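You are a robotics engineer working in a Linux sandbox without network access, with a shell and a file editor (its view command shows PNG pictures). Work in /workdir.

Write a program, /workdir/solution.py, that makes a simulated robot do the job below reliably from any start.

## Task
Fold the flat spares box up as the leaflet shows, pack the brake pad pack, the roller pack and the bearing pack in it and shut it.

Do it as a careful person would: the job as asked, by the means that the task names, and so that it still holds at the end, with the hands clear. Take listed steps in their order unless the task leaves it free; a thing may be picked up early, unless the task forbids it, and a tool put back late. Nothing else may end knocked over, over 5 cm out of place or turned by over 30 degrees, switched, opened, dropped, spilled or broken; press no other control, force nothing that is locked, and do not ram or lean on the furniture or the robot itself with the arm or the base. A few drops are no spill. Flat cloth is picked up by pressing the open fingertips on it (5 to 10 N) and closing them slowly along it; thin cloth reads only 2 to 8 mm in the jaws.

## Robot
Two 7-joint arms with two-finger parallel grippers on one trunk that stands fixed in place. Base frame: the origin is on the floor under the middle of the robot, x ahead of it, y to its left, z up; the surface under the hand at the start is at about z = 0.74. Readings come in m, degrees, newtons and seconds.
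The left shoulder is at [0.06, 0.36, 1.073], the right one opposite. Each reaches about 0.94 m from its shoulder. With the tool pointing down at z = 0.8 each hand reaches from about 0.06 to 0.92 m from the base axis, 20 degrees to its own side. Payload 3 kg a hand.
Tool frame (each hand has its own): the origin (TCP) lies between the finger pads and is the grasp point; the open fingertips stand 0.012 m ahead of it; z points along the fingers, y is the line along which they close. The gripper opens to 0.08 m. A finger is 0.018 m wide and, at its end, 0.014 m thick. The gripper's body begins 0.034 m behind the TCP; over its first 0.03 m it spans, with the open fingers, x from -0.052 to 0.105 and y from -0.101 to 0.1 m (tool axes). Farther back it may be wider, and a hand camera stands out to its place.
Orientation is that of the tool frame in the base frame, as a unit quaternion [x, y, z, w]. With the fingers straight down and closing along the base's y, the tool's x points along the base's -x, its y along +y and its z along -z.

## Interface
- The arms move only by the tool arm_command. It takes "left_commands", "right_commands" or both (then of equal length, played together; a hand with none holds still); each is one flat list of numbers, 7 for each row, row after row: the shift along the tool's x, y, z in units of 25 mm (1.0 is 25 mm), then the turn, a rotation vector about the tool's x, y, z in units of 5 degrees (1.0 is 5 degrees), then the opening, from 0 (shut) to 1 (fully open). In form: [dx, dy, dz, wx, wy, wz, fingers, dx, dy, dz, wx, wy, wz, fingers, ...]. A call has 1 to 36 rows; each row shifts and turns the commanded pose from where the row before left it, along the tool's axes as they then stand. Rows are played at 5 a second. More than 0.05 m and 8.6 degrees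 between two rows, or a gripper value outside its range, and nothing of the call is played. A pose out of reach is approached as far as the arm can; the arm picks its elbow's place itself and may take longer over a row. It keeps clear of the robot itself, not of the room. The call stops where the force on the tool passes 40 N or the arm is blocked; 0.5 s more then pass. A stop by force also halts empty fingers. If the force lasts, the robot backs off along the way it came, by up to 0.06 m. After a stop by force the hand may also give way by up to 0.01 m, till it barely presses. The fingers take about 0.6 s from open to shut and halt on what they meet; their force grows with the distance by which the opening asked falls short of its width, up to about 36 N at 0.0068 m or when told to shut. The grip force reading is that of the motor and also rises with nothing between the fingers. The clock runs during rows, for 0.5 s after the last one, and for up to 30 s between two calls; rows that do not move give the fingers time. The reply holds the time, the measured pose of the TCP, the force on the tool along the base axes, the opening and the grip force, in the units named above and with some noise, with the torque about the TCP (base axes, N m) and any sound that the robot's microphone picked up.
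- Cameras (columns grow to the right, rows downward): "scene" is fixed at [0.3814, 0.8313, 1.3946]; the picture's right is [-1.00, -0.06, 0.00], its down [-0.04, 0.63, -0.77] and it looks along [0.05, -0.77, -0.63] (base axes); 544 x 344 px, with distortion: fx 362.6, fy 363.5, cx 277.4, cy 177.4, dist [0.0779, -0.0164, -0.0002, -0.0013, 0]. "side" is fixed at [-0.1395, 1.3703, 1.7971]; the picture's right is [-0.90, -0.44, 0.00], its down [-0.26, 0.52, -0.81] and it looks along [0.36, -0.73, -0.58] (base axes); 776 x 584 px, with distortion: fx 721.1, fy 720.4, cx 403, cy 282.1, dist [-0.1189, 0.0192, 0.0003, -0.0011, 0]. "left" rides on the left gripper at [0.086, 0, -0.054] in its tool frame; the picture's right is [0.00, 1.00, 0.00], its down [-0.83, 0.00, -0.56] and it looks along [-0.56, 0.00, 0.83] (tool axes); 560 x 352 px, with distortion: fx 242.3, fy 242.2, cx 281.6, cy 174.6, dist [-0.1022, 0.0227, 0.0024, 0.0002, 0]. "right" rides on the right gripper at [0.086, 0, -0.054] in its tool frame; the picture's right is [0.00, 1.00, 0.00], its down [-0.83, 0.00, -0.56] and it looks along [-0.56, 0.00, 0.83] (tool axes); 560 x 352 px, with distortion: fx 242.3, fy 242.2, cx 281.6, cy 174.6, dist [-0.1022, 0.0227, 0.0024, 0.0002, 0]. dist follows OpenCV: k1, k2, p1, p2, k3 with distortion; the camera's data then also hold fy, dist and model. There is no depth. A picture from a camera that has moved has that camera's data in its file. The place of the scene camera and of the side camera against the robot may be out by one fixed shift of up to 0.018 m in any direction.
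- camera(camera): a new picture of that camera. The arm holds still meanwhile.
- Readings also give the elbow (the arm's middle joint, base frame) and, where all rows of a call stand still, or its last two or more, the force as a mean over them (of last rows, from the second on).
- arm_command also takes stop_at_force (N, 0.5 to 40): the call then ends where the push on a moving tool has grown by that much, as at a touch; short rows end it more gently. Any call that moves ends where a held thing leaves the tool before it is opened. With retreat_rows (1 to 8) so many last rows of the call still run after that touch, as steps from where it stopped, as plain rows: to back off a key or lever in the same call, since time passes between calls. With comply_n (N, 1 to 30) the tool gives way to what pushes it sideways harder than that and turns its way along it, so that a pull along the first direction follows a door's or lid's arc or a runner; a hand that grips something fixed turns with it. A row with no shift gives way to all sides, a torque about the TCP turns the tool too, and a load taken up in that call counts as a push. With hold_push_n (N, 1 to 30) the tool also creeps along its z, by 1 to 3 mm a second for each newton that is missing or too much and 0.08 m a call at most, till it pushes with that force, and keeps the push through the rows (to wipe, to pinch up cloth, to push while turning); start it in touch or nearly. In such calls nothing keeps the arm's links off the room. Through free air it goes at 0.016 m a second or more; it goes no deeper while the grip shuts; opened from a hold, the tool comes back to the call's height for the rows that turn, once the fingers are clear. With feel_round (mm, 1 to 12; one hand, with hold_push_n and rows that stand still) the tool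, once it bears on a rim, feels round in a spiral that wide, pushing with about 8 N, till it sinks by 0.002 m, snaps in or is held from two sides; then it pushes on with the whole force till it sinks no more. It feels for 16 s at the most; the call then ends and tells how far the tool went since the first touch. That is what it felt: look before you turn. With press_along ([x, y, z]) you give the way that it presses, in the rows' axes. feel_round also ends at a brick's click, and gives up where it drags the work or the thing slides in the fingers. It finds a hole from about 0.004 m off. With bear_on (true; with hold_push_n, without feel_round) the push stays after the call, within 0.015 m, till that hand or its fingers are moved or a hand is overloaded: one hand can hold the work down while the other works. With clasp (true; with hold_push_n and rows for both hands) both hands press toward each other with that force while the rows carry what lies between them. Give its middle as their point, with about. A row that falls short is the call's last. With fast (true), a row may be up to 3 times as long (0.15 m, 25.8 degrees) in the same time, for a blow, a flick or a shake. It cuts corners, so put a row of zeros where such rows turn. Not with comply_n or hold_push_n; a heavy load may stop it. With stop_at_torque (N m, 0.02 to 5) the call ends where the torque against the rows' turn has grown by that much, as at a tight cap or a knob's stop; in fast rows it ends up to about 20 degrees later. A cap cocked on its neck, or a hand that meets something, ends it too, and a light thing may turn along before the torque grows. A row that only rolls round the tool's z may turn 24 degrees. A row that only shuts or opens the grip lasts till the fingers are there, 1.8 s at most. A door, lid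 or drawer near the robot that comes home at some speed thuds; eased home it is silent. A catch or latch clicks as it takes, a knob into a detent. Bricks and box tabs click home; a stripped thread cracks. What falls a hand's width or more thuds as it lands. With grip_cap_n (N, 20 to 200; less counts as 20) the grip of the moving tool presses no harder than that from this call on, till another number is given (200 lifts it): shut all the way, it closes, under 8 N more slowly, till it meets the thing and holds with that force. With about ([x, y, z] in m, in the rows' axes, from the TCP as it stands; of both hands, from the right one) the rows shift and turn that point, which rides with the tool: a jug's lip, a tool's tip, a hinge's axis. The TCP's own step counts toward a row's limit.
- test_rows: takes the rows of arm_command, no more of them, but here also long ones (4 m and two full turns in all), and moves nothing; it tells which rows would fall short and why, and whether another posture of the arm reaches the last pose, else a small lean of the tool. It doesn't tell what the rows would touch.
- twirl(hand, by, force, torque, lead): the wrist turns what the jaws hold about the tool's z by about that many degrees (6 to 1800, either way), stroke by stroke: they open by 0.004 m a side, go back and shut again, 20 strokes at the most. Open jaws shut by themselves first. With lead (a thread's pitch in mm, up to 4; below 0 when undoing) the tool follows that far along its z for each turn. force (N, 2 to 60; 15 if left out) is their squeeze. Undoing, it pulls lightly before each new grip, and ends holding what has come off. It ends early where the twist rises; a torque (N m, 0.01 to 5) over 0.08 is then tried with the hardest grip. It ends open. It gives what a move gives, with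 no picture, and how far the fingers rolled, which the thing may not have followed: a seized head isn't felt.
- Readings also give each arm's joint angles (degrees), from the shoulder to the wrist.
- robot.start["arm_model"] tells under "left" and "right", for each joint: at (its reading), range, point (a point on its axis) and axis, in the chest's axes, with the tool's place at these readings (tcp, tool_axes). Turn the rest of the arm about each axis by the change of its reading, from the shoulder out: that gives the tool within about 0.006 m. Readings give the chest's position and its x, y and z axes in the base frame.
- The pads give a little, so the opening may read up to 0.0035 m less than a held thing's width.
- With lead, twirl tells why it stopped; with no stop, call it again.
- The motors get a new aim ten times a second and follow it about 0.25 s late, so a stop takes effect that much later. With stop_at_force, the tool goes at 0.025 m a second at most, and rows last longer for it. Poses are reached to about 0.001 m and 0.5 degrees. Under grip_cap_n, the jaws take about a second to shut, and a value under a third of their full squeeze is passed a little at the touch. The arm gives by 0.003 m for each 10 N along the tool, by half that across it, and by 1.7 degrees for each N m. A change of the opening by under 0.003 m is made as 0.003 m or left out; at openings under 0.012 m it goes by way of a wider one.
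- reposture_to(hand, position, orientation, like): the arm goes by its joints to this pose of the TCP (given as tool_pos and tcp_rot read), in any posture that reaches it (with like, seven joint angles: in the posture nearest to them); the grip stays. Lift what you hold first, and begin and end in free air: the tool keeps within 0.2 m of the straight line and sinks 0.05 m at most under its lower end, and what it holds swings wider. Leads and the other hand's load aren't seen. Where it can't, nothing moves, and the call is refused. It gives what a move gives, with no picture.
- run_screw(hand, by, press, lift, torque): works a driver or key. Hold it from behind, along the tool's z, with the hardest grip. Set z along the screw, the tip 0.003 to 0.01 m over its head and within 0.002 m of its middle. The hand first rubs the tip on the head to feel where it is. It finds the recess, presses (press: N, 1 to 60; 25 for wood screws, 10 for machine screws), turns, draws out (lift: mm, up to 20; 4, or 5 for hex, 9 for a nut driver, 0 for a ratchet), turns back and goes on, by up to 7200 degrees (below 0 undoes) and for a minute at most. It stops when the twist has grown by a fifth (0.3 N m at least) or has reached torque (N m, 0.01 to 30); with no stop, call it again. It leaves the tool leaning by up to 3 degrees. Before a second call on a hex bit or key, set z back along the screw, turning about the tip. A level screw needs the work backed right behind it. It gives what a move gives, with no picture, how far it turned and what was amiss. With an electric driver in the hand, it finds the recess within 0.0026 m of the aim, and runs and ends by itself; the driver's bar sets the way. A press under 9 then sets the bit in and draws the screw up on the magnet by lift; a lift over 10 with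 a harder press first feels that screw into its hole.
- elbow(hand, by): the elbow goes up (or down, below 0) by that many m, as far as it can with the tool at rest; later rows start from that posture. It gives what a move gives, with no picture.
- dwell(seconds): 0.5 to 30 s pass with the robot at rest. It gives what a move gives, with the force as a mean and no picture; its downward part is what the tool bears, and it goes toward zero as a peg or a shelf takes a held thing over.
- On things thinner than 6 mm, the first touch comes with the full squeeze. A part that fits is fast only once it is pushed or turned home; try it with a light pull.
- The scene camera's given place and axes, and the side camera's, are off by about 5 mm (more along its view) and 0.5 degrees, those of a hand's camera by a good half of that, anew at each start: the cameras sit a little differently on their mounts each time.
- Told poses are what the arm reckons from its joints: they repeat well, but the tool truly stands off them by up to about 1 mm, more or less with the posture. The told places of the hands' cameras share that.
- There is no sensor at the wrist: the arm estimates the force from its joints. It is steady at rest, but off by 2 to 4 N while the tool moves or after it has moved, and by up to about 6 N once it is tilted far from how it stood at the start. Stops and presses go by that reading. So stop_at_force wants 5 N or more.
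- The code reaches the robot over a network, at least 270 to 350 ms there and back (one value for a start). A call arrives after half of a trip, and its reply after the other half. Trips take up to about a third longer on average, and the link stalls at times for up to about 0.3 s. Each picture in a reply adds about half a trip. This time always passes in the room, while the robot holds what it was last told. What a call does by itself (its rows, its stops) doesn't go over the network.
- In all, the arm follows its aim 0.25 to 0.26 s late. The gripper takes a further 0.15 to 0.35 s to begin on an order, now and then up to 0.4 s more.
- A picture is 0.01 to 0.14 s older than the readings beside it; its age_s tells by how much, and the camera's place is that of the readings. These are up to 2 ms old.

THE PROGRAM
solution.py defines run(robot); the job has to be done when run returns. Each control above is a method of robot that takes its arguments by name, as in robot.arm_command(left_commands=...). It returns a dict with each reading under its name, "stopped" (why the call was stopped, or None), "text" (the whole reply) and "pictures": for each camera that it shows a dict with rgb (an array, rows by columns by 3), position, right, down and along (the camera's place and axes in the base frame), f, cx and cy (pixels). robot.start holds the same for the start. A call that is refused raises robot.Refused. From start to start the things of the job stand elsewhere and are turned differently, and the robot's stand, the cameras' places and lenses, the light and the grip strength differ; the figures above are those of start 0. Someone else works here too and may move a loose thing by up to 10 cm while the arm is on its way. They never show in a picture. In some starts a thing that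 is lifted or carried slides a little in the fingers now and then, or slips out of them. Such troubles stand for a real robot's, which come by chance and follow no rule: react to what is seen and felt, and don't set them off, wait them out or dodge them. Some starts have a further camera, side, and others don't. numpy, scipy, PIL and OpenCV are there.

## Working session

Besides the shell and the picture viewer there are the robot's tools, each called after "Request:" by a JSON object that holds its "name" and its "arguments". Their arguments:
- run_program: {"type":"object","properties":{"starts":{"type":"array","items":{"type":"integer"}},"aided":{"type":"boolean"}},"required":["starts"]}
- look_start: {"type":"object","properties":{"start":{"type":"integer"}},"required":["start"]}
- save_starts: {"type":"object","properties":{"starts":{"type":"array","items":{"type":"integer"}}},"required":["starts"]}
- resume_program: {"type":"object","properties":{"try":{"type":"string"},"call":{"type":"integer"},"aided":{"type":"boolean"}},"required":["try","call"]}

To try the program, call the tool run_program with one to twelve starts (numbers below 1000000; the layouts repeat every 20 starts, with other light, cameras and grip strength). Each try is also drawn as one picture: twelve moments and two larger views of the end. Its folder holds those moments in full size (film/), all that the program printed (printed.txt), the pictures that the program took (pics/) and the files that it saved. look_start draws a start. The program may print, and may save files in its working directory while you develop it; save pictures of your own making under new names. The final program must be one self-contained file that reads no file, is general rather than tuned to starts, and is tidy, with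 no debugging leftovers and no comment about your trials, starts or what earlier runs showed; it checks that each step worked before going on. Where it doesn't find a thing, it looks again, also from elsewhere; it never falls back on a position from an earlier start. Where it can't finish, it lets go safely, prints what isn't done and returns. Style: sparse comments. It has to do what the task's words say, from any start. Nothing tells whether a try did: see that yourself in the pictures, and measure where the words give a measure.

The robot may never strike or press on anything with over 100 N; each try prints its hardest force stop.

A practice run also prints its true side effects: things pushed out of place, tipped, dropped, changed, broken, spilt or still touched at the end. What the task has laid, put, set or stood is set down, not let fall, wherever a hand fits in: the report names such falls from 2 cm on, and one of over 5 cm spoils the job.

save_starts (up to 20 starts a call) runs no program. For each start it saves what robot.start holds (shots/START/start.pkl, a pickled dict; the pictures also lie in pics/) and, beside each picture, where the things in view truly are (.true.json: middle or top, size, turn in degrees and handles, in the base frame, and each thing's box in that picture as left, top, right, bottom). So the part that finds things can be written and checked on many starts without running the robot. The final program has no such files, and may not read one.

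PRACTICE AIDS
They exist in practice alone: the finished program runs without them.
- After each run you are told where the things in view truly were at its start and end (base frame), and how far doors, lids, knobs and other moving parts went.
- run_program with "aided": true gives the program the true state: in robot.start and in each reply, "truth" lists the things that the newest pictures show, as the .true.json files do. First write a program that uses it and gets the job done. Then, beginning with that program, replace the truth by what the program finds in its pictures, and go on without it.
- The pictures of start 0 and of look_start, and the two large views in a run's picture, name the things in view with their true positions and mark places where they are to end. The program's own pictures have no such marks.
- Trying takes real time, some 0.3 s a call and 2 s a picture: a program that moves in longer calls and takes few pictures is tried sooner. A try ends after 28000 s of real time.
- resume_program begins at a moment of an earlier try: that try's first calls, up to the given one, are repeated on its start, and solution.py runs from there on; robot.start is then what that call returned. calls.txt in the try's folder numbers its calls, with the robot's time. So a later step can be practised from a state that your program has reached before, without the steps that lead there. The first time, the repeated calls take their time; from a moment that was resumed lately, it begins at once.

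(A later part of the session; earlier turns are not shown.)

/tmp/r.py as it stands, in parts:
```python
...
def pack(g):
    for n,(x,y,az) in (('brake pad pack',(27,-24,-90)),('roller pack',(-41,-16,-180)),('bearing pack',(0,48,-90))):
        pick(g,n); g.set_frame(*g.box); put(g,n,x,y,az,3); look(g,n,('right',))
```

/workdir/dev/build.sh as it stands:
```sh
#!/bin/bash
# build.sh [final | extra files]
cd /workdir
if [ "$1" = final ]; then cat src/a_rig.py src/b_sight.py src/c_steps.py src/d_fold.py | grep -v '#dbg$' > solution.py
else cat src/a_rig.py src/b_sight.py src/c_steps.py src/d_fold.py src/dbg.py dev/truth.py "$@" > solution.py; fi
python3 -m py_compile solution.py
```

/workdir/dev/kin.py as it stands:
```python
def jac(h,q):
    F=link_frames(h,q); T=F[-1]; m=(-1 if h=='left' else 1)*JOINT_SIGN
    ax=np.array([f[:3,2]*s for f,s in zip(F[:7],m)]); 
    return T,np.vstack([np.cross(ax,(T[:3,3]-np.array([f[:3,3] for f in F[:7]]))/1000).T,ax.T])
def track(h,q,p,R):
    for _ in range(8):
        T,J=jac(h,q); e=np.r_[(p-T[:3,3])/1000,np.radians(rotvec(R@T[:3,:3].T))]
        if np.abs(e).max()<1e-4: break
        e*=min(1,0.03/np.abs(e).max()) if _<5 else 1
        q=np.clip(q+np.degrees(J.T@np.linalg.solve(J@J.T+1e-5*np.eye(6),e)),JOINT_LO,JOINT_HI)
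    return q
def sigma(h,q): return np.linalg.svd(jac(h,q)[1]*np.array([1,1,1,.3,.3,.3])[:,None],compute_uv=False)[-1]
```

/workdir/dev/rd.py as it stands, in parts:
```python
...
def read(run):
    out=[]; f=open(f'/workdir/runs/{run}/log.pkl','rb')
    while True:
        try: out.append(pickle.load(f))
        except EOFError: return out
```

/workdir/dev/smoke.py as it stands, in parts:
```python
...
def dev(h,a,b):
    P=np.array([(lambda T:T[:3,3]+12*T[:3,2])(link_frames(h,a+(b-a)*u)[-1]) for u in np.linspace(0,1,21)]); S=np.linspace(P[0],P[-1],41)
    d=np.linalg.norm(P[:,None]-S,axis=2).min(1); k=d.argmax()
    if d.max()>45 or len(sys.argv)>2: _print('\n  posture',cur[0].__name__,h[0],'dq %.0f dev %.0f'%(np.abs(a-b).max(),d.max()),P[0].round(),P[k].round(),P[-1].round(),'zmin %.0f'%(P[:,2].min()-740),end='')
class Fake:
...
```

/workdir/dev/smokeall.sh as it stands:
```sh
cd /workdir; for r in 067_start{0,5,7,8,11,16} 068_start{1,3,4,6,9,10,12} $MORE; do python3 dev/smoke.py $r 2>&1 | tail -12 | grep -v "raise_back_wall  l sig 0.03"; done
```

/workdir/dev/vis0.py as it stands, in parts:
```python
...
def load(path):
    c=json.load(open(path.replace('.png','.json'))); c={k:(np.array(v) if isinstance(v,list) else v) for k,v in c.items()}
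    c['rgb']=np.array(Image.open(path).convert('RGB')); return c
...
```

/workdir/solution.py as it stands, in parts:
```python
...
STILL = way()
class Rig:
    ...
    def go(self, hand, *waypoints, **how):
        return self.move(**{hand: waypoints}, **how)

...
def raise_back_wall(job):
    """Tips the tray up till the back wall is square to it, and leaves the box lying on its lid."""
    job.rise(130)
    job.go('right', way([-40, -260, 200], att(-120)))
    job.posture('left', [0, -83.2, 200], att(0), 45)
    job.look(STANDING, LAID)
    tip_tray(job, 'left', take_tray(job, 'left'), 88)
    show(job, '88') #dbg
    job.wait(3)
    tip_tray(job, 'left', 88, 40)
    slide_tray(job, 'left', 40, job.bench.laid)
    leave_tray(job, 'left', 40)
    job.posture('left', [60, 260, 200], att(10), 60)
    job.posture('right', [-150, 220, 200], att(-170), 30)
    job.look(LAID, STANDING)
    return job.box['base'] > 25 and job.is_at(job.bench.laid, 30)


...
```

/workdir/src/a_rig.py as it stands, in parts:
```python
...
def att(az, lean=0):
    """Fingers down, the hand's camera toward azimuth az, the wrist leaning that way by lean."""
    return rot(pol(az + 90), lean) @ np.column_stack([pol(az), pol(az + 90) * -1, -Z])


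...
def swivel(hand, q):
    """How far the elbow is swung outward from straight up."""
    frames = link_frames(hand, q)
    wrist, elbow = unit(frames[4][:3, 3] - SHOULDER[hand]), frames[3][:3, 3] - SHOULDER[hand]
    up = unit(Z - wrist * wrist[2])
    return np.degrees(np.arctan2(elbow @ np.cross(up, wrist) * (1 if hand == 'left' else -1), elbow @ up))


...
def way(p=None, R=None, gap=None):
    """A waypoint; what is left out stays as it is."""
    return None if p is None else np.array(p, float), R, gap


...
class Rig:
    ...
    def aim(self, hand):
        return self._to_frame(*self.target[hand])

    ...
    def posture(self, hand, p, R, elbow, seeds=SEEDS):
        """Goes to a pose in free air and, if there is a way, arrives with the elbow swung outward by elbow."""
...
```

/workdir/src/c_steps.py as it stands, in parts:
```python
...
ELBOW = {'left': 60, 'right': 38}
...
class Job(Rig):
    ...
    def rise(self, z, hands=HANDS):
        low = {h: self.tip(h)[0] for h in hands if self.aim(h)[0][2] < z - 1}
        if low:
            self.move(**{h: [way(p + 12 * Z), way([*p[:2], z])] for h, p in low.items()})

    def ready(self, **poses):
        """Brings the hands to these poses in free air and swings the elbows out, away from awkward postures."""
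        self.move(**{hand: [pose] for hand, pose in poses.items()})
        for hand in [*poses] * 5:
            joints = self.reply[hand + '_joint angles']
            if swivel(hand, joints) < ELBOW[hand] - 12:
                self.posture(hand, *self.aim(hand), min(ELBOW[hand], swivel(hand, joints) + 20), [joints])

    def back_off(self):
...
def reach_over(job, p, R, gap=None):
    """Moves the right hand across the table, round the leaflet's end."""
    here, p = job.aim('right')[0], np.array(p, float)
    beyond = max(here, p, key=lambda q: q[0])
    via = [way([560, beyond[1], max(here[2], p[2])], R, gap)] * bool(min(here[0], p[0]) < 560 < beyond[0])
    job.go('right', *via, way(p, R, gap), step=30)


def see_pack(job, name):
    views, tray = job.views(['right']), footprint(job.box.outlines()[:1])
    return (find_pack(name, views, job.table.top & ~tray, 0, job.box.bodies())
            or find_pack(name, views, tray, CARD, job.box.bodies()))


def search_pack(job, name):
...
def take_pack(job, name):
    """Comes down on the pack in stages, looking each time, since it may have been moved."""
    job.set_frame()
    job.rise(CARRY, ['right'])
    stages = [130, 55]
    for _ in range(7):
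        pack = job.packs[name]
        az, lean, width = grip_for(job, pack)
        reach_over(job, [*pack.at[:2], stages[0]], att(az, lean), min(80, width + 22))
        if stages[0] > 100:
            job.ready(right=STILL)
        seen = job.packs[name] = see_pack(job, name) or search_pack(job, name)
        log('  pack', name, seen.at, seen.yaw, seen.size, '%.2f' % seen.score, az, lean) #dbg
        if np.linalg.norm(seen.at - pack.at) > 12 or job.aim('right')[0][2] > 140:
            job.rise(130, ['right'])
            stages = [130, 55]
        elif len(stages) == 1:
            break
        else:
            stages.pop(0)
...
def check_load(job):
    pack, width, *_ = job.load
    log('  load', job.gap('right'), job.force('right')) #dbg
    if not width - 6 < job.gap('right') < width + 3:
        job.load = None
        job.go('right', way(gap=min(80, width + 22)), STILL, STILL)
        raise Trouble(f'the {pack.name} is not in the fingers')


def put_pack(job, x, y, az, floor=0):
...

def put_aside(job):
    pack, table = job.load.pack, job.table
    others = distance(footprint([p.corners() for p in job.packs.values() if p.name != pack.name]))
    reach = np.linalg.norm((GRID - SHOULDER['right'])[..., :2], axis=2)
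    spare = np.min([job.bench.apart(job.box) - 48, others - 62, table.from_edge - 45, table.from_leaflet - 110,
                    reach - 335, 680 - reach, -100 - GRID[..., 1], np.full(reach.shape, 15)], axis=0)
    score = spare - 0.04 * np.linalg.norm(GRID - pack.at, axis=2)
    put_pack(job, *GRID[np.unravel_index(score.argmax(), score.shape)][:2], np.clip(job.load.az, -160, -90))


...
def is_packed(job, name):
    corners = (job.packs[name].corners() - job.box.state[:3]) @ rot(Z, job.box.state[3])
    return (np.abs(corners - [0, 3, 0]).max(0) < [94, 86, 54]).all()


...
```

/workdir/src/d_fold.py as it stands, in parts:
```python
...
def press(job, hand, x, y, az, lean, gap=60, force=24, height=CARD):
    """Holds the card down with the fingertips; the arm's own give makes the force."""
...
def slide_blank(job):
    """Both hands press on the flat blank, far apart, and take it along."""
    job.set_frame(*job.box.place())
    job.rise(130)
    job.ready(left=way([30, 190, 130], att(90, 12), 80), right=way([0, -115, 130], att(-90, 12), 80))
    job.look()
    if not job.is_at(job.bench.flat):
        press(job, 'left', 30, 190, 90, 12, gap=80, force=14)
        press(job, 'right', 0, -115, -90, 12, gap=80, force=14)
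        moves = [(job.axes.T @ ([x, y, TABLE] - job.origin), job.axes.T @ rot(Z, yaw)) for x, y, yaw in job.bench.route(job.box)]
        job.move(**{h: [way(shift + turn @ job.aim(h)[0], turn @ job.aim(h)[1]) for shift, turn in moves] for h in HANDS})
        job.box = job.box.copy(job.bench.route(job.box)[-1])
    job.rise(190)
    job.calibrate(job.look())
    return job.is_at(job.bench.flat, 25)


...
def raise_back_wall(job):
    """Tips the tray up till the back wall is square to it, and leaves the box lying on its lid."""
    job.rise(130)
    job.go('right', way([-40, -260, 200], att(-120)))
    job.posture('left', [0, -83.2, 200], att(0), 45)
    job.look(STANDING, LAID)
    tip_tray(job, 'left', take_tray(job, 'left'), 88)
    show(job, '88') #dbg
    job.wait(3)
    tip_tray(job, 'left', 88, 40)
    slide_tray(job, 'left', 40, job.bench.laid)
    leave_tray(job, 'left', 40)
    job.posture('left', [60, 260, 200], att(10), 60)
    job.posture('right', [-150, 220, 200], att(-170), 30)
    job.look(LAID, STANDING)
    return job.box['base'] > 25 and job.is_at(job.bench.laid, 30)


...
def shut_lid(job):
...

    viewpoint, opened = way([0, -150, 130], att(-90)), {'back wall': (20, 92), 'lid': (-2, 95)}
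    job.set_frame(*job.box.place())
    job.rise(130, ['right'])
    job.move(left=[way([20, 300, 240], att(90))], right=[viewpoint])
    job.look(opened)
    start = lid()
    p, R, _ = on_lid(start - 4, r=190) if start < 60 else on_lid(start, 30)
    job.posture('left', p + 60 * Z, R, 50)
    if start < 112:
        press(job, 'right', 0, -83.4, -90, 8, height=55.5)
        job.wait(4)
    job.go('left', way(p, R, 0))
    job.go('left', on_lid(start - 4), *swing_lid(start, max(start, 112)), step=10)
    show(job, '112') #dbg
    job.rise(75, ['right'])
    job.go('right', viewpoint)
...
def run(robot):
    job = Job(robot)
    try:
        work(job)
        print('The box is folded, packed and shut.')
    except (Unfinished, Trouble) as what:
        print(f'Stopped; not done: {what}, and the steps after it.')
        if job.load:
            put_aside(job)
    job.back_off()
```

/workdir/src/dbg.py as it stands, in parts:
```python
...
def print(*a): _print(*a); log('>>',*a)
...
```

```bash
cd /workdir; python3 - <<'E'
s=open('/workdir/src/c_steps.py').read()
s=s.replace('''            if swivel(hand, joints) < ELBOW[hand] - 12:
                self.posture(hand, *self.aim(hand), min(ELBOW[hand], swivel(hand, joints) + 20), [joints])
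''','''            now = swivel(hand, joints)
            if abs(ELBOW[hand] - now) > 14:
                self.posture(hand, *self.aim(hand), np.clip(ELBOW[hand], now - 22, now + 22), [joints])
''')
open('/workdir/src/c_steps.py','w').write(s)
s=open('/workdir/src/d_fold.py').read()
s=s.replace("way([30, 190, 130], att(90, 12), 80)","way([30, 190, 130], att(90, -12), 80)").replace("press(job, 'left', 30, 190, 90, 12,","press(job, 'left', 30, 190, 90, -12,")
open('/workdir/src/d_fold.py','w').write(s)
E
rm /tmp/smoke/*_start*.pkl; dev/build.sh; bash dev/smokeall.sh; python3 dev/smoke.py 067_start11 all | grep -A3 "raise_back\|shut_lid"
```

```text
  posture survey l dq 92 dev 51 [ 480.  250. 1030.] [470. 250. 980.] [ 480.  250. 1030.] zmin 240067_start0 [396.  25.   8.] t 780.3999999999995 329
  lock_front  r sig 0.039 low 0.086 j4 19 sw 12..32 [ 428. -203.  857.]
  raise_back_wall  l sig 0.040 low 0.128 j6 8 sw 44..79 [380. 140. 913.]

  posture survey l dq 84 dev 47 [ 480.  250. 1030.] [471. 250. 984.] [ 480.  250. 1030.] zmin 244067_start5 [414.  32.  10.] 
  posture slide_blank r dq 103 dev 115 [429. -10. 870.] [461.   0. 980.] [428. -10. 870.] zmin 130t 787.1999999999995 333
  clear_away roller pack r sig 0.030 low 0.048 j4 10 sw 10..37 [ 404. -280.  852.]
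  clear_away bearing pack r sig 0.025 low 0.100 j3 0 sw -19..17 [ 544. -196.  882.]
  slide_blank  r sig 0.078 low 0.082 j3 0 sw -5..41 [462. -71. 882.]

  posture survey l dq 88 dev 49 [ 480.  250. 1030.] [470. 250. 982.] [ 480.  250. 1030.] zmin 242067_start7 [450.  50.  15.] t 754.0999999999997 315

  posture survey l dq 81 dev 46 [ 480.  250. 1030.] [471. 250. 985.] [ 480.  250. 1030.] zmin 245
  posture survey r dq 88 dev 48 [ 480. -220. 1030.] [ 471. -220.  983.] [ 480. -220. 1030.] zmin 243067_start8 [410.   30.    9.4] t 785.8999999999996 327

  posture survey l dq 83 dev 46 [ 480.  250. 1030.] [471. 250. 985.] [ 480.  250. 1030.] zmin 245067_start11 [520.   50.   21.1] t 749.3999999999996 314
  raise_back_wall  l sig 0.022 low 0.130 j2 2 sw 36..89 [478. 158. 913.]

  posture survey l dq 90 dev 50 [ 480.  250. 1030.] [470. 250. 981.] [ 480.  250. 1030.] zmin 241067_start16 [472.   50.   16.9] t 748.9999999999998 315

  posture survey l dq 84 dev 47 [ 480.  250. 1030.] [471. 250. 984.] [ 480.  250. 1030.] zmin 244068_start1 [410.   30.    9.4] t 775.0999999999996 326

  posture survey l dq 89 dev 49 [ 480.  250. 1030.] [470. 250. 982.] [ 480.  250. 1030.] zmin 242068_start3 [450.  50.  15.] t 751.5999999999999 316

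  posture survey l dq 88 dev 49 [ 480.  250. 1030.] [470. 250. 982.] [ 480.  250. 1030.] zmin 242068_start4 [450.  50.  15.] t 747.5999999999996 315
  pack_in roller pack r sig 0.047 low 0.058 j4 9 sw 19..46 [ 376. -283.  882.]

  posture survey l dq 86 dev 48 [ 480.  250. 1030.] [471. 250. 983.] [ 480.  250. 1030.] zmin 243068_start6 [450.  50.  15.] t 764.8999999999996 325
  pack_in bearing pack r sig 0.057 low 0.057 j4 3 sw 27..51 [ 258. -203.  830.]

  posture survey l dq 87 dev 48 [ 480.  250. 1030.] [471. 250. 983.] [ 480.  250. 1030.] zmin 243068_start9 [468.   50.   16.6] t 756.7999999999996 315

  posture survey l dq 86 dev 48 [ 480.  250. 1030.] [471. 250. 983.] [ 480.  250. 1030.] zmin 243068_start10 [450.  50.  15.] t 730.5999999999998 305

  posture survey l dq 84 dev 47 [ 480.  250. 1030.] [471. 250. 984.] [ 480.  250. 1030.] zmin 244
  posture survey r dq 84 dev 46 [ 480. -220. 1030.] [ 471. -220.  985.] [ 480. -220. 1030.] zmin 245068_start12 [410.   30.    9.4] t 771.3999999999996 327
  posture raise_back_wall l dq 85 dev 38 [460. 204. 870.] [536. 111. 895.] [550. -28. 940.] zmin 130
  posture raise_back_wall l dq 59 dev 20 [605.   2. 926.] [599. 113. 919.] [558. 245. 940.] zmin 178
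  posture raise_back_wall r dq 91 dev 34 [ 576. -207.  940.] [511. -28. 943.] [385. 120. 940.] zmin 200
  posture after_fold_panel l dq 52 dev 1 [529. 309. 870.] [500. 298. 869.] [472. 288. 870.] zmin 129
  posture shut_lid l dq 55 dev 39 [508. 310. 980.] [477. 278. 940.] [487. 313. 907.] zmin 167t 749.3999999999996 302
  clear_away roller pack l sig 0.146 low 9.000 j4 23 sw 59..60 [ 420.  300. 1012.]
  clear_away roller pack r sig 0.126 low 0.128 j2 34 sw 44..49 [ 684. -216.  762.]
  clear_away bearing pack l sig 0.160 low 9.000 j4 23 sw 60..60 [ 420.  300. 1012.]
--
  raise_back_wall  l sig 0.022 low 0.130 j2 2 sw 36..89 [478. 158. 913.]
  raise_back_wall  r sig 0.091 low 9.000 j4 47 sw 21..30 [ 576. -207.  952.]
  fold_panel near wing l sig 0.145 low 0.145 j2 23 sw 63..68 [559. 230. 749.]
  fold_panel near wing r sig 0.121 low 0.121 j2 43 sw 32..37 [403. 145. 751.]
  fold_panel far wing r sig 0.106 low 0.106 j2 41 sw 31..35 [478. 185. 749.]
--
  shut_lid  l sig 0.084 low 9.000 j4 21 sw 1..61 [498. 240. 899.]
  shut_lid  r sig 0.115 low 0.128 j2 32 sw 42..60 [544. -93. 814.]
```

```bash
cd /workdir; python3 - <<'E'
s=open('/workdir/src/c_steps.py').read()
s=s.replace("reach - 335, 680 - reach,","reach - 335, (reach - 335) / 5, 680 - reach,")
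s=s.replace("""        if stages[0] > 100:
            job.ready(right=STILL)
""","")
s=s.replace("""    job.go('right', *via, way(p, R, gap), step=30)
""","""    job.go('right', *via, way(p, R, gap), step=30)
    if p[2] > 100:
        job.ready(right=STILL)
""")
open('/workdir/src/c_steps.py','w').write(s)
s=open('dev/smoke.py').read()
s=s.replace("d.max()>45","d.max()>55")
open('dev/smoke.py','w').write(s)
E
dev/build.sh; cp solution.py /tmp/sol0.py; for e in 15 25 35 45 55; do sed "s/job.posture('left', \[0, -83.2, 200\], att(0), 45)/job.posture('left', [0, -83.2, 200], att(0), $e)/" /tmp/sol0.py > solution.py; echo e $e; for r in 067_start0 068_start3 067_start11; do python3 dev/smoke.py $r all | grep "^  raise_back_wall  l"; done; done; cp /tmp/sol0.py solution.py
```

```text
e 15
  raise_back_wall  l sig 0.033 low 0.106 j6 0 sw 15..85 [391.  61. 908.]
  raise_back_wall  l sig 0.021 low 0.112 j6 0 sw 15..91 [438.  96. 911.]
  raise_back_wall  l sig 0.026 low 0.125 j6 4 sw 15..76 [478. 158. 913.]
e 25
  raise_back_wall  l sig 0.027 low 0.112 j6 0 sw 18..85 [394.  39. 900.]
  raise_back_wall  l sig 0.021 low 0.117 j6 0 sw 22..91 [444.  74. 905.]
  raise_back_wall  l sig 0.028 low 0.124 j6 0 sw 25..70 [503.  94. 911.]
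e 35
  raise_back_wall  l sig 0.021 low 0.119 j2 9 sw 29..82 [380. 140. 913.]
  raise_back_wall  l sig 0.007 low 0.123 j2 6 sw 24..85 [420. 162. 913.]
  raise_back_wall  l sig 0.022 low 0.126 j6 0 sw 19..70 [511.  73. 905.]
e 45
  raise_back_wall  l sig 0.040 low 0.128 j6 8 sw 44..79 [380. 140. 913.]
  raise_back_wall  l sig 0.035 low 0.130 j2 8 sw 43..82 [420. 162. 913.]
  raise_back_wall  l sig 0.022 low 0.130 j2 2 sw 36..89 [478. 158. 913.]
e 55
  raise_back_wall  l sig 0.059 low 0.137 j6 6 sw 44..74 [380. 140. 913.]
  raise_back_wall  l sig 0.058 low 0.138 j6 9 sw 45..78 [420. 162. 913.]
  raise_back_wall  l sig 0.053 low 0.134 j2 3 sw 48..87 [478. 158. 913.]
```

```bash
cd /workdir; python3 - <<'E'
s=open('/workdir/src/d_fold.py').read()
s=s.replace("job.posture('left', [0, -83.2, 200], att(0), 45)","job.posture('left', [0, -83.2, 200], att(0), 57)")
s=s.replace("job.posture('left', p + 60 * Z, R, 50)","job.posture('left', p + 60 * Z, R, 60)")
s=s.replace("""        print(f'Stopped; not done: {what}, and the steps after it.')
        if job.load:
            put_aside(job)
""","""        print(f'Stopped; not done: {what}, and the steps after it.')
    if job.load:
        try:
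            put_aside(job)
        except Trouble as trouble:
            print(f'The pack in the hand could not be set down properly: {trouble}')
""")
open('/workdir/src/d_fold.py','w').write(s)
s=open('/workdir/src/c_steps.py').read()
s=s.replace("""        job.go('right', way(gap=min(80, width + 22)), STILL, STILL)
        raise""","""        job.go('right', way(gap=min(80, width + 22)), STILL, STILL)
        job.rise(130, ['right'])
        job.packs[pack.name] = see_pack(job, pack.name) or search_pack(job, pack.name)
        raise""")
s=s.replace("""        put_aside(job)
    take_pack(job, name)
    if job.load.lean:""","""        put_aside(job)
    if is_packed(job, name):
        return True
    take_pack(job, name)
    if job.load.lean:""")
open('/workdir/src/c_steps.py','w').write(s)
E
rm /tmp/smoke/*_start*.pkl; dev/build.sh; bash dev/smokeall.sh
```

```text
067_start0 [396.  25.   8.] t 778.7999999999996 327
  clear_away bearing pack r sig 0.037 low 0.053 j4 10 sw 15..44 [ 307. -128.  830.]
  lock_front  r sig 0.039 low 0.086 j4 19 sw 12..32 [ 428. -203.  857.]
  raise_back_wall  l sig 0.059 low 0.140 j6 5 sw 44..74 [380. 140. 913.]
  shut_lid  l sig 0.030 low 9.000 j4 14 sw 9..60 [448. 235. 904.]
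067_start5 [414.  32.  10.] t 768.5999999999995 327
  clear_away roller pack r sig 0.039 low 0.067 j4 16 sw 11..37 [ 384. -188.  882.]
  clear_away bearing pack r sig 0.030 low 0.122 j4 20 sw 7..39 [ 460. -272.  882.]
  raise_back_wall  l sig 0.057 low 0.140 j6 5 sw 44..74 [394. 146. 913.]
  shut_lid  l sig 0.030 low 9.000 j4 14 sw 9..60 [448. 235. 904.]
067_start7 [450.  50.  15.] t 754.0999999999997 315
  shut_lid  l sig 0.030 low 9.000 j4 14 sw 9..60 [448. 235. 904.]
067_start8 [410.   30.    9.4] t 785.8999999999996 327
  raise_back_wall  l sig 0.057 low 0.140 j6 5 sw 44..74 [391. 145. 913.]
  shut_lid  l sig 0.030 low 9.000 j4 14 sw 9..60 [448. 235. 904.]
067_start11 [520.   50.   21.1] t 749.3999999999996 314
  raise_back_wall  l sig 0.057 low 0.135 j2 4 sw 48..86 [478. 158. 913.]
  shut_lid  l sig 0.032 low 9.000 j4 23 sw 2..61 [486. 321. 916.]
067_start16 [472.   50.   16.9] t 748.9999999999998 315
  shut_lid  l sig 0.032 low 9.000 j4 14 sw 8..60 [450. 236. 904.]
068_start1 [410.   30.    9.4] t 784.0999999999996 328
  raise_back_wall  l sig 0.057 low 0.140 j6 5 sw 44..74 [391. 145. 913.]
  shut_lid  l sig 0.030 low 9.000 j4 14 sw 9..60 [448. 235. 904.]
068_start3 [450.  50.  15.] t 751.5999999999999 316
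  shut_lid  l sig 0.031 low 9.000 j4 14 sw 9..60 [449. 234. 905.]
068_start4 [450.  50.  15.] t 747.5999999999996 315
  pack_in roller pack r sig 0.047 low 0.058 j4 9 sw 19..46 [ 376. -283.  882.]
  shut_lid  l sig 0.030 low 9.000 j4 14 sw 9..60 [448. 235. 904.]
068_start6 [450.  50.  15.] t 766.4999999999997 325
  pack_in bearing pack r sig 0.059 low 0.059 j4 3 sw 28..53 [ 258. -203.  830.]
  shut_lid  l sig 0.031 low 9.000 j4 14 sw 9..60 [448. 236. 904.]
068_start9 [468.   50.   16.6] t 756.7999999999996 315
  shut_lid  l sig 0.031 low 9.000 j4 14 sw 9..60 [448. 236. 904.]
068_start10 [450.  50.  15.] t 730.5999999999998 305
  shut_lid  l sig 0.031 low 9.000 j4 14 sw 9..60 [448. 236. 904.]
068_start12 [410.   30.    9.4] t 773.1999999999996 327
  raise_back_wall  l sig 0.057 low 0.140 j6 5 sw 44..74 [391. 145. 913.]
  shut_lid  l sig 0.030 low 9.000 j4 14 sw 9..60 [448. 236. 904.]
```

Request:
{"name": "run_program", "arguments": {"starts": [12,0,11], "aided": true}}

```text
start 12: the program ran to its end; ended at 971 s after 479 calls; force stops 2, the hardest at 40 N; side effects: none; picture: runs/072_start12/film.png
truly, at the start (base frame, m): flat spares box middle [0.414, 0.204, 0.741], turned 11.0 degrees; brake pad pack middle [0.306, -0.018, 0.75], turned -65.0 degrees; flat spares box inside top [0.414, 0.206, 0.743], turned 11.0 degrees; roller pack middle [0.348, -0.141, 0.75], turned 43.0 degrees; bearing pack middle [0.459, -0.095, 0.749], turned -122.0 degrees; leaflet middle [0.715, 0.253, 0.873], turned -92.0 degrees; flat spares box inner wall middle [0.447, 0.035, 0.741], turned to -0.0 degrees (shut 90.0, open 0.0); flat spares box right side middle [0.53, 0.227, 0.741], turned to 0.0 degrees (shut 90.0, open 0.0); flat spares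 box right back ear middle [0.508, 0.338, 0.741], turned to 0.0 degrees (shut 90.0, open 0.0); flat spares box wall top middle [0.442, 0.064, 0.741], turned to -0.0 degrees (shut 90.0, open 0.0); flat spares box right front ear middle [0.552, 0.117, 0.741], turned to -0.0 degrees (shut 90.0, open 0.0); flat spares box front wall middle [0.436, 0.093, 0.741], turned to -0.0 degrees (shut 90.0, open 0.0); flat spares box right lid wing middle [0.477, 0.446, 0.741], turned to 0.0 degrees (shut 90.0, open 0.0); flat spares box back wall middle [0.393, 0.316, 0.741], turned to -0.0 degrees (shut 90.0, open 0.0); flat spares box left front ear middle [0.32, 0.071, 0.741], turned to -0.0 degrees (shut 90.0, open 0.0); flat spares box lid middle [0.372, 0.422, 0.741], turned to 0.0 degrees (shut 90.0, open 0.0)
truly, at the end (base frame, m): flat spares box middle [0.481, 0.01, 0.741], turned 8.0 degrees; brake pad pack middle [0.509, -0.011, 0.753], turned -82.0 degrees; flat spares box inside top [0.48, 0.011, 0.743], turned 8.0 degrees; roller pack middle [0.441, -0.012, 0.753], turned 8.0 degrees; bearing pack middle [0.473, 0.057, 0.752], turned -81.0 degrees; flat spares box wall top middle [0.492, -0.073, 0.796], turned to 73.6 degrees (shut 90.0, open 0.0); flat spares box lid flap middle [0.443, 0.276, 0.876], turned to 64.4 degrees (shut 90.0, open 0.0); flat spares box lid middle [0.453, 0.209, 0.812], turned to -1.2 degrees (shut 90.0, open 0.0); flat spares box left lid wing middle [0.367, 0.189, 0.831], turned to 89.4 degrees (shut 90.0, open 0.0); flat spares box right lid wing middle [0.54, 0.214, 0.831], turned to 90.1 degrees (shut 90.0, open 0.0); flat spares box front wall middle [0.493, -0.076, 0.768], turned to 89.7 degrees (shut 90.0, open 0.0); flat spares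 box inner wall middle [0.492, -0.069, 0.77], turned to 105.3 degrees (shut 90.0, open 0.0); flat spares box left front ear middle [0.43, -0.082, 0.769], turned to 89.6 degrees (shut 90.0, open 0.0); flat spares box right front ear middle [0.554, -0.064, 0.769], turned to 89.6 degrees (shut 90.0, open 0.0); flat spares box back wall middle [0.465, 0.118, 0.756], turned to 32.3 degrees (shut 90.0, open 0.0); flat spares box left back ear middle [0.407, 0.083, 0.769], turned to 91.3 degrees (shut 90.0, open 0.0)
truly, parts that move: flat spares box inner wall turns from 90 (shut) to 0 (open) degrees: -0 at the start, -0.8 to 120.6 on the way, 105.3 at the end; flat spares box right side turns from 90 (shut) to 0 (open) degrees: 0 at the start, 0 to 156.3 on the way, 88.7 at the end; flat spares box right back ear turns from 90 (shut) to 0 (open) degrees: 0 at the start, -61 to 156.8 on the way, 91.2 at the end; flat spares box wall top turns from 90 (shut) to 0 (open) degrees: -0 at the start, -1.1 to 79.8 on the way, 73.6 at the end; flat spares box right front ear turns from 90 (shut) to 0 (open) degrees: -0 at the start, -63.8 to 138 on the way, 89.6 at the end; flat spares box front wall turns from 90 (shut) to 0 (open) degrees: -0 at the start, -0.1 to 91.1 on the way, 89.7 at the end; flat spares box right lid wing turns from 90 (shut) to 0 (open) degrees: 0 at the start, 0 to 151.8 on the way, 90.1 at the end; flat spares box back wall turns from 90 (shut) to 0 (open) degrees: -0 at the start, -1 to 86.6 on the way, 32.3 at the end
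Not done yet: slide the blank within reach of both hands (stopped in row 8 (left hand): the force on the tool passed its limit at 40 N (the readings are from after the stop); the commanded pose is now the measured one).
Not done yet: slide the blank within reach of both hands (stopped in row 10 (left hand): the force on the tool passed its limit at 40 N (the readings are from after the stop); the commanded pose is now the measured one).
Not done yet: fold up the near wing.
The box is folded, packed and shut.

start 0: the program ran to its end; ended at 986 s after 456 calls; force stops 0; side effects: none; picture: runs/072_start0/film.png
truly, at the start (base frame, m): flat spares box middle [0.424, 0.101, 0.741], turned 28.0 degrees; brake pad pack middle [0.5, -0.187, 0.75], turned 162.0 degrees; flat spares box inside top [0.424, 0.102, 0.743], turned 28.0 degrees; roller pack middle [0.398, -0.166, 0.75], turned -122.0 degrees; bearing pack middle [0.308, -0.127, 0.749], turned -135.0 degrees; flat spares box right side middle [0.528, 0.157, 0.741], turned to 0.0 degrees (shut 90.0, open 0.0); flat spares box right front ear middle [0.582, 0.057, 0.741], turned to -0.0 degrees (shut 90.0, open 0.0); flat spares box front wall middle [0.478, 0.001, 0.741], turned to -0.0 degrees (shut 90.0, open 0.0); leaflet middle [0.738, 0.221, 0.873], turned -100.0 degrees; flat spares box right back ear middle [0.475, 0.256, 0.741], turned to 0.0 degrees (shut 90.0, open 0.0); flat spares box wall top middle [0.492, -0.025, 0.741], turned to -0.0 degrees (shut 90.0, open 0.0); flat spares box back wall middle [0.371, 0.2, 0.741], turned to -0.0 degrees (shut 90.0, open 0.0); flat spares box inner wall middle [0.506, -0.051, 0.741], turned to -0.0 degrees (shut 90.0, open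 0.0); flat spares box left side middle [0.32, 0.045, 0.741], turned to 0.0 degrees (shut 90.0, open 0.0); flat spares box left front ear middle [0.374, -0.054, 0.741], turned to -0.0 degrees (shut 90.0, open 0.0); flat spares box left back ear middle [0.267, 0.144, 0.741], turned to 0.0 degrees (shut 90.0, open 0.0)
truly, at the end (base frame, m): flat spares box middle [0.481, 0.01, 0.741], turned 8.0 degrees; brake pad pack middle [0.513, -0.01, 0.753], turned -82.0 degrees; flat spares box inside top [0.481, 0.012, 0.743], turned 8.0 degrees; roller pack middle [0.443, -0.01, 0.753], turned -172.0 degrees; bearing pack middle [0.475, 0.057, 0.752], turned -82.0 degrees; flat spares box lid flap middle [0.444, 0.276, 0.877], turned to 62.8 degrees (shut 90.0, open 0.0); flat spares box wall top middle [0.493, -0.072, 0.795], turned to 77.1 degrees (shut 90.0, open 0.0); flat spares box lid middle [0.454, 0.209, 0.813], turned to -1.1 degrees (shut 90.0, open 0.0); flat spares box left lid wing middle [0.369, 0.19, 0.832], turned to 91.5 degrees (shut 90.0, open 0.0); flat spares box right lid wing middle [0.541, 0.213, 0.832], turned to 89.1 degrees (shut 90.0, open 0.0); flat spares box front wall middle [0.493, -0.076, 0.768], turned to 89.6 degrees (shut 90.0, open 0.0); flat spares box inner wall middle [0.492, -0.069, 0.77], turned to 101.9 degrees (shut 90.0, open 0.0); flat spares box left front ear middle [0.431, -0.081, 0.769], turned to 89.6 degrees (shut 90.0, open 0.0); flat spares box right front ear middle [0.555, -0.064, 0.769], turned to 89.6 degrees (shut 90.0, open 0.0); flat spares box back wall middle [0.466, 0.118, 0.756], turned to 32.7 degrees (shut 90.0, open 0.0); flat spares box left back ear middle [0.408, 0.084, 0.769], turned to 90.8 degrees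 (shut 90.0, open 0.0)
truly, parts that move: flat spares box right side turns from 90 (shut) to 0 (open) degrees: 0 at the start, 0 to 155.8 on the way, 88.9 at the end; flat spares box right front ear turns from 90 (shut) to 0 (open) degrees: -0 at the start, -62.1 to 139.7 on the way, 89.6 at the end; flat spares box front wall turns from 90 (shut) to 0 (open) degrees: -0 at the start, -0 to 91.3 on the way, 89.6 at the end; flat spares box right back ear turns from 90 (shut) to 0 (open) degrees: 0 at the start, -62 to 157 on the way, 91.3 at the end; flat spares box wall top turns from 90 (shut) to 0 (open) degrees: -0 at the start, -1.2 to 83.7 on the way, 77.1 at the end; flat spares box back wall turns from 90 (shut) to 0 (open) degrees: -0 at the start, -0.9 to 86.8 on the way, 32.7 at the end; flat spares box inner wall turns from 90 (shut) to 0 (open) degrees: -0 at the start, -0.8 to 121.1 on the way, 101.9 at the end; flat spares box left side turns from 90 (shut) to 0 (open) degrees: 0 at the start, 0 to 158 on the way, 88.9 at the end
Not done yet: fold in the back ears (stopped in row 7 (left hand): the arm was blocked (arm near the robot's body); the commanded pose is now the measured one).
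Not done yet: fold in the back ears (stopped in row 7 (left hand): the arm was blocked (arm near the robot's body); the commanded pose is now the measured one).
Not done yet: fold in the back ears (stopped in row 7 (left hand): the arm was blocked (arm near the robot's body); the commanded pose is now the measured one).
The box is folded, packed and shut.

start 11: the program ran to its end; ended at 558 s after 261 calls; force stops 2, the hardest at 41 N; side effects: spares box flap is still touched; picture: runs/072_start11/film.png
truly, at the start (base frame, m): flat spares box middle [0.538, 0.15, 0.741], turned -28.0 degrees; brake pad pack middle [0.437, -0.236, 0.75], turned -109.0 degrees; flat spares box inside top [0.539, 0.151, 0.743], turned -28.0 degrees; roller pack middle [0.652, -0.15, 0.75], turned -123.0 degrees; bearing pack middle [0.563, -0.179, 0.749], turned -94.0 degrees; flat spares box back wall middle [0.591, 0.25, 0.741], turned to -0.0 degrees (shut 90.0, open 0.0); flat spares box right back ear middle [0.695, 0.195, 0.741], turned to 0.0 degrees (shut 90.0, open 0.0); leaflet middle [0.89, 0.227, 0.873], turned -86.0 degrees; flat spares box lid middle [0.641, 0.346, 0.741], turned to 0.0 degrees (shut 90.0, open 0.0); flat spares box right lid wing middle [0.738, 0.299, 0.741], turned to 0.0 degrees (shut 90.0, open 0.0); flat spares box right side middle [0.643, 0.095, 0.741], turned to 0.0 degrees (shut 90.0, open 0.0); flat spares box left back ear middle [0.486, 0.304, 0.741], turned to 0.0 degrees (shut 90.0, open 0.0); flat spares box left lid wing middle [0.547, 0.399, 0.741], turned to 0.0 degrees (shut 90.0, open 0.0); flat spares box lid flap middle [0.689, 0.437, 0.741], turned to 0.0 degrees (shut 90.0, open 0.0);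 flat spares box left side middle [0.434, 0.205, 0.741], turned to 0.0 degrees (shut 90.0, open 0.0); flat spares box front wall middle [0.485, 0.05, 0.741], turned to -0.0 degrees (shut 90.0, open 0.0)
truly, at the end (base frame, m): flat spares box middle [0.507, -0.108, 0.755], turned 106.0 degrees; brake pad pack middle [0.437, -0.236, 0.75], turned -109.0 degrees; flat spares box inside top [0.505, -0.108, 0.757], turned 106.0 degrees; roller pack middle [0.684, -0.215, 0.75], turned -122.0 degrees; bearing pack middle [0.564, -0.26, 0.749], turned -93.0 degrees; flat spares box inner wall middle [0.599, -0.073, 0.811], turned to 77.4 degrees (shut 90.0, open 0.0); flat spares box wall top middle [0.622, -0.068, 0.798], turned to 30.2 degrees (shut 90.0, open 0.0); flat spares box left front ear middle [0.605, -0.14, 0.788], turned to 87.3 degrees (shut 90.0, open 0.0); flat spares box front wall middle [0.606, -0.076, 0.774], turned to 51.1 degrees (shut 90.0, open 0.0); flat spares box right front ear middle [0.57, -0.021, 0.772], turned to 87.2 degrees (shut 90.0, open 0.0); flat spares box left side middle [0.532, -0.191, 0.793], turned to 90.0 degrees (shut 90.0, open 0.0); flat spares box right side middle [0.481, -0.017, 0.77], turned to 89.9 degrees (shut 90.0, open 0.0); flat spares box left back ear middle [0.445, -0.187, 0.791], turned to 91.5 degrees (shut 90.0, open 0.0); flat spares box right back ear middle [0.411, -0.068, 0.775], turned to 92.5 degrees (shut 90.0, open 0.0); flat spares box back wall middle [0.399, -0.14, 0.754], turned to -6.3 degrees (shut 90.0, open 0.0); flat spares box lid middle [0.298, -0.172, 0.735], turned to -6.6 degrees (shut 90.0, open 0.0)
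truly, parts that move: flat spares box back wall turns from 90 (shut) to 0 (open) degrees: -0 at the start, -7.7 to 6.3 on the way, -6.3 at the end; flat spares box right back ear turns from 90 (shut) to 0 (open) degrees: 0 at the start, -61.2 to 158.4 on the way, 92.5 at the end; flat spares box lid turns from 90 (shut) to 0 (open) degrees: 0 at the start, -6.6 to 5.9 on the way, -6.6 at the end; flat spares box right lid wing turns from 90 (shut) to 0 (open) degrees: 0 at the start, 0 to 0.3 on the way, 0.3 at the end; flat spares box right side turns from 90 (shut) to 0 (open) degrees: 0 at the start, 0 to 155.7 on the way, 89.9 at the end; flat spares box left back ear turns from 90 (shut) to 0 (open) degrees: 0 at the start, -70 to 157.2 on the way, 91.5 at the end; flat spares box left lid wing turns from 90 (shut) to 0 (open) degrees: 0 at the start, 0 to 0.3 on the way, 0.3 at the end; flat spares box lid flap turns from 90 (shut) to 0 (open) degrees: 0 at the start, 0 to 0.4 on the way, 0.3 at the end
Not done yet: slide the blank within reach of both hands.
Not done yet: fold up the front wall (stopped in row 9 (left hand): the force on the tool passed its limit at 40 N (the readings are from after the stop); the commanded pose is now the measured one).
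Not done yet: lock the inner wall (stopped in row 2 (right hand): the force on the tool passed its limit at 41 N (the readings are from after the stop); the commanded pose is now the measured one).
Not done yet: lock the inner wall (the front wall is not in the fingers).
Not done yet: lock the inner wall (the box is not seen where it should be).
Not done yet: lock the inner wall (the box is not seen where it should be).
Stopped; not done: lock the inner wall, and the steps after it.
```

```bash
cd /workdir; for r in runs/072*; do echo $r; grep -v "^  \(press\|lift\|top r\|bend\|load\|pack \|put\)" $r/trace.txt | grep ">>\|LOST\|UNSURE\|REFUSED\|tabs" | cut -c1-200; done
```

```text
runs/072_start0
>> Not done yet: fold in the back ears (stopped in row 7 (left hand): the arm was blocked (arm near the robot's body); the commanded pose is now the measured one).
>> Not done yet: fold in the back ears (stopped in row 7 (left hand): the arm was blocked (arm near the robot's body); the commanded pose is now the measured one).
>> Not done yet: fold in the back ears (stopped in row 7 (left hand): the arm was blocked (arm near the robot's body); the commanded pose is now the measured one).
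  tabs 8.1 [  0.2 -83.2  10.6] [-7.  -3.  31.5] 9.5 8.3 click, click
POSTURE REFUSED left [0, 335, 130] 58
POSTURE REFUSED left [ -0.  357.5 120.9] 56.30628995902614
POSTURE REFUSED left [ -0.  357.5 120.9] 56.309097208867115
POSTURE REFUSED left [  0.  357.5 120.9] 56.309097208867115
POSTURE REFUSED left [ -0.  357.5 120.9] 56.309097208867115
POSTURE REFUSED left [ -0.  357.5 120.9] 56.309097208867115
>> The box is folded, packed and shut.
runs/072_start11
UNSURE [518.   52.    0.   18.    0.2  -0.1  -0.2   0.6   0.3   0.   -0.2   0.9  -0.1  -0.1   0.4   0.4   0.1  -0.2   0. ] 47.0 234.0 [0.7 1.1 0.3 0.2]
>> Not done yet: slide the blank within reach of both hands.
>> Not done yet: fold up the front wall (stopped in row 9 (left hand): the force on the tool passed its limit at 40 N (the readings are from after the stop); the commanded pose is now the measured one
  tabs 8.5 [  0.9 -83.2  12.5] [-9.6 -0.4 37.1] 9.0 14.7 
>> Not done yet: lock the inner wall (stopped in row 2 (right hand): the force on the tool passed its limit at 41 N (the readings are from after the stop); the commanded pose is now the measured one).
>> Not done yet: lock the inner wall (the front wall is not in the fingers).
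UNSURE [527.5  58.4   0.   20.2  -0.   87.4  87.2  93.1  92.2  81.7  82.3  90.   83.   96.   -0.3   0.7   0.7   0.4  -0. ] 0.0 124.0 [2.2 2.1 0.3 0.9]
LOST [552.2  85.8   0.   24.   -0.2  87.4  87.9  93.1  92.2  81.7  82.   90.   83.   96.   -0.2   0.7   0.7   0.4  -0. ] 0.0 109.0 [2.2 2.6 0.3 0.6]
>> Not done yet: lock the inner wall (the box is not seen where it should be).
UNSURE [534.   71.2  -0.   16.1  -0.3  88.2  87.2  93.1  92.8  82.3  82.   90.7  83.1  95.9  -0.4   0.7   0.7   0.4  -0. ] 4.0 116.0 [1.2 2.2 0.3 0.4]
LOST [ 533.  -252.4   -0.    46.    -0.7   89.1   87.3   93.    92.8   82.3   82.    90.9   82.8   95.6   -0.3    0.7    0.7    0.4    0. ] 16.0 138.0 [1.2 1.2 0.3 0.3]
>> Not done yet: lock the inner wall (the box is not seen where it should be).
>> Stopped; not done: lock the inner wall, and the steps after it.
runs/072_start12
>> Not done yet: slide the blank within reach of both hands (stopped in row 8 (left hand): the force on the tool passed its limit at 40 N (the readings are from after the stop); the commanded pose is 
UNSURE [410.1 191.3   0.1  10.7   0.4   0.3  -0.    0.4   0.4   0.    0.    0.9   0.1  -0.   -0.3  -0.8   0.5  -0.1  -0.3] 107.0 185.0 [0.7 1.6 0.3 0.1]
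>> Not done yet: slide the blank within reach of both hands (stopped in row 10 (left hand): the force on the tool passed its limit at 40 N (the readings are from after the stop); the commanded pose is
UNSURE [408.2 157.7  -0.1  10.    0.7   0.3  -0.2   0.7   0.7   0.1   0.1   1.1   0.1  -0.    0.3  -0.2   0.4  -0.3  -0.1] 67.0 184.0 [0.7 1.9 0.3 0.1]
  tabs 8.3 [  0.5 -84.   11.3] [-7.  -5.  33.1] 9.5 9.9 
  tabs 8.7 [  1.  -83.7  10.8] [-5.5 -6.7 35.3] 9.2 12.8 click, click
>> Not done yet: fold up the near wing.
POSTURE REFUSED left [0, 335, 130] 58
POSTURE REFUSED left [  0.  357.5 120.9] 57.85173523785575
POSTURE REFUSED left [  0.  357.5 120.9] 57.85173523785575
POSTURE REFUSED left [  0.  357.5 120.9] 57.85173523785575
POSTURE REFUSED left [  0.  357.5 120.9] 57.85173523785575
POSTURE REFUSED left [  0.  357.5 120.9] 57.85173523785575
>> The box is folded, packed and shut.
```

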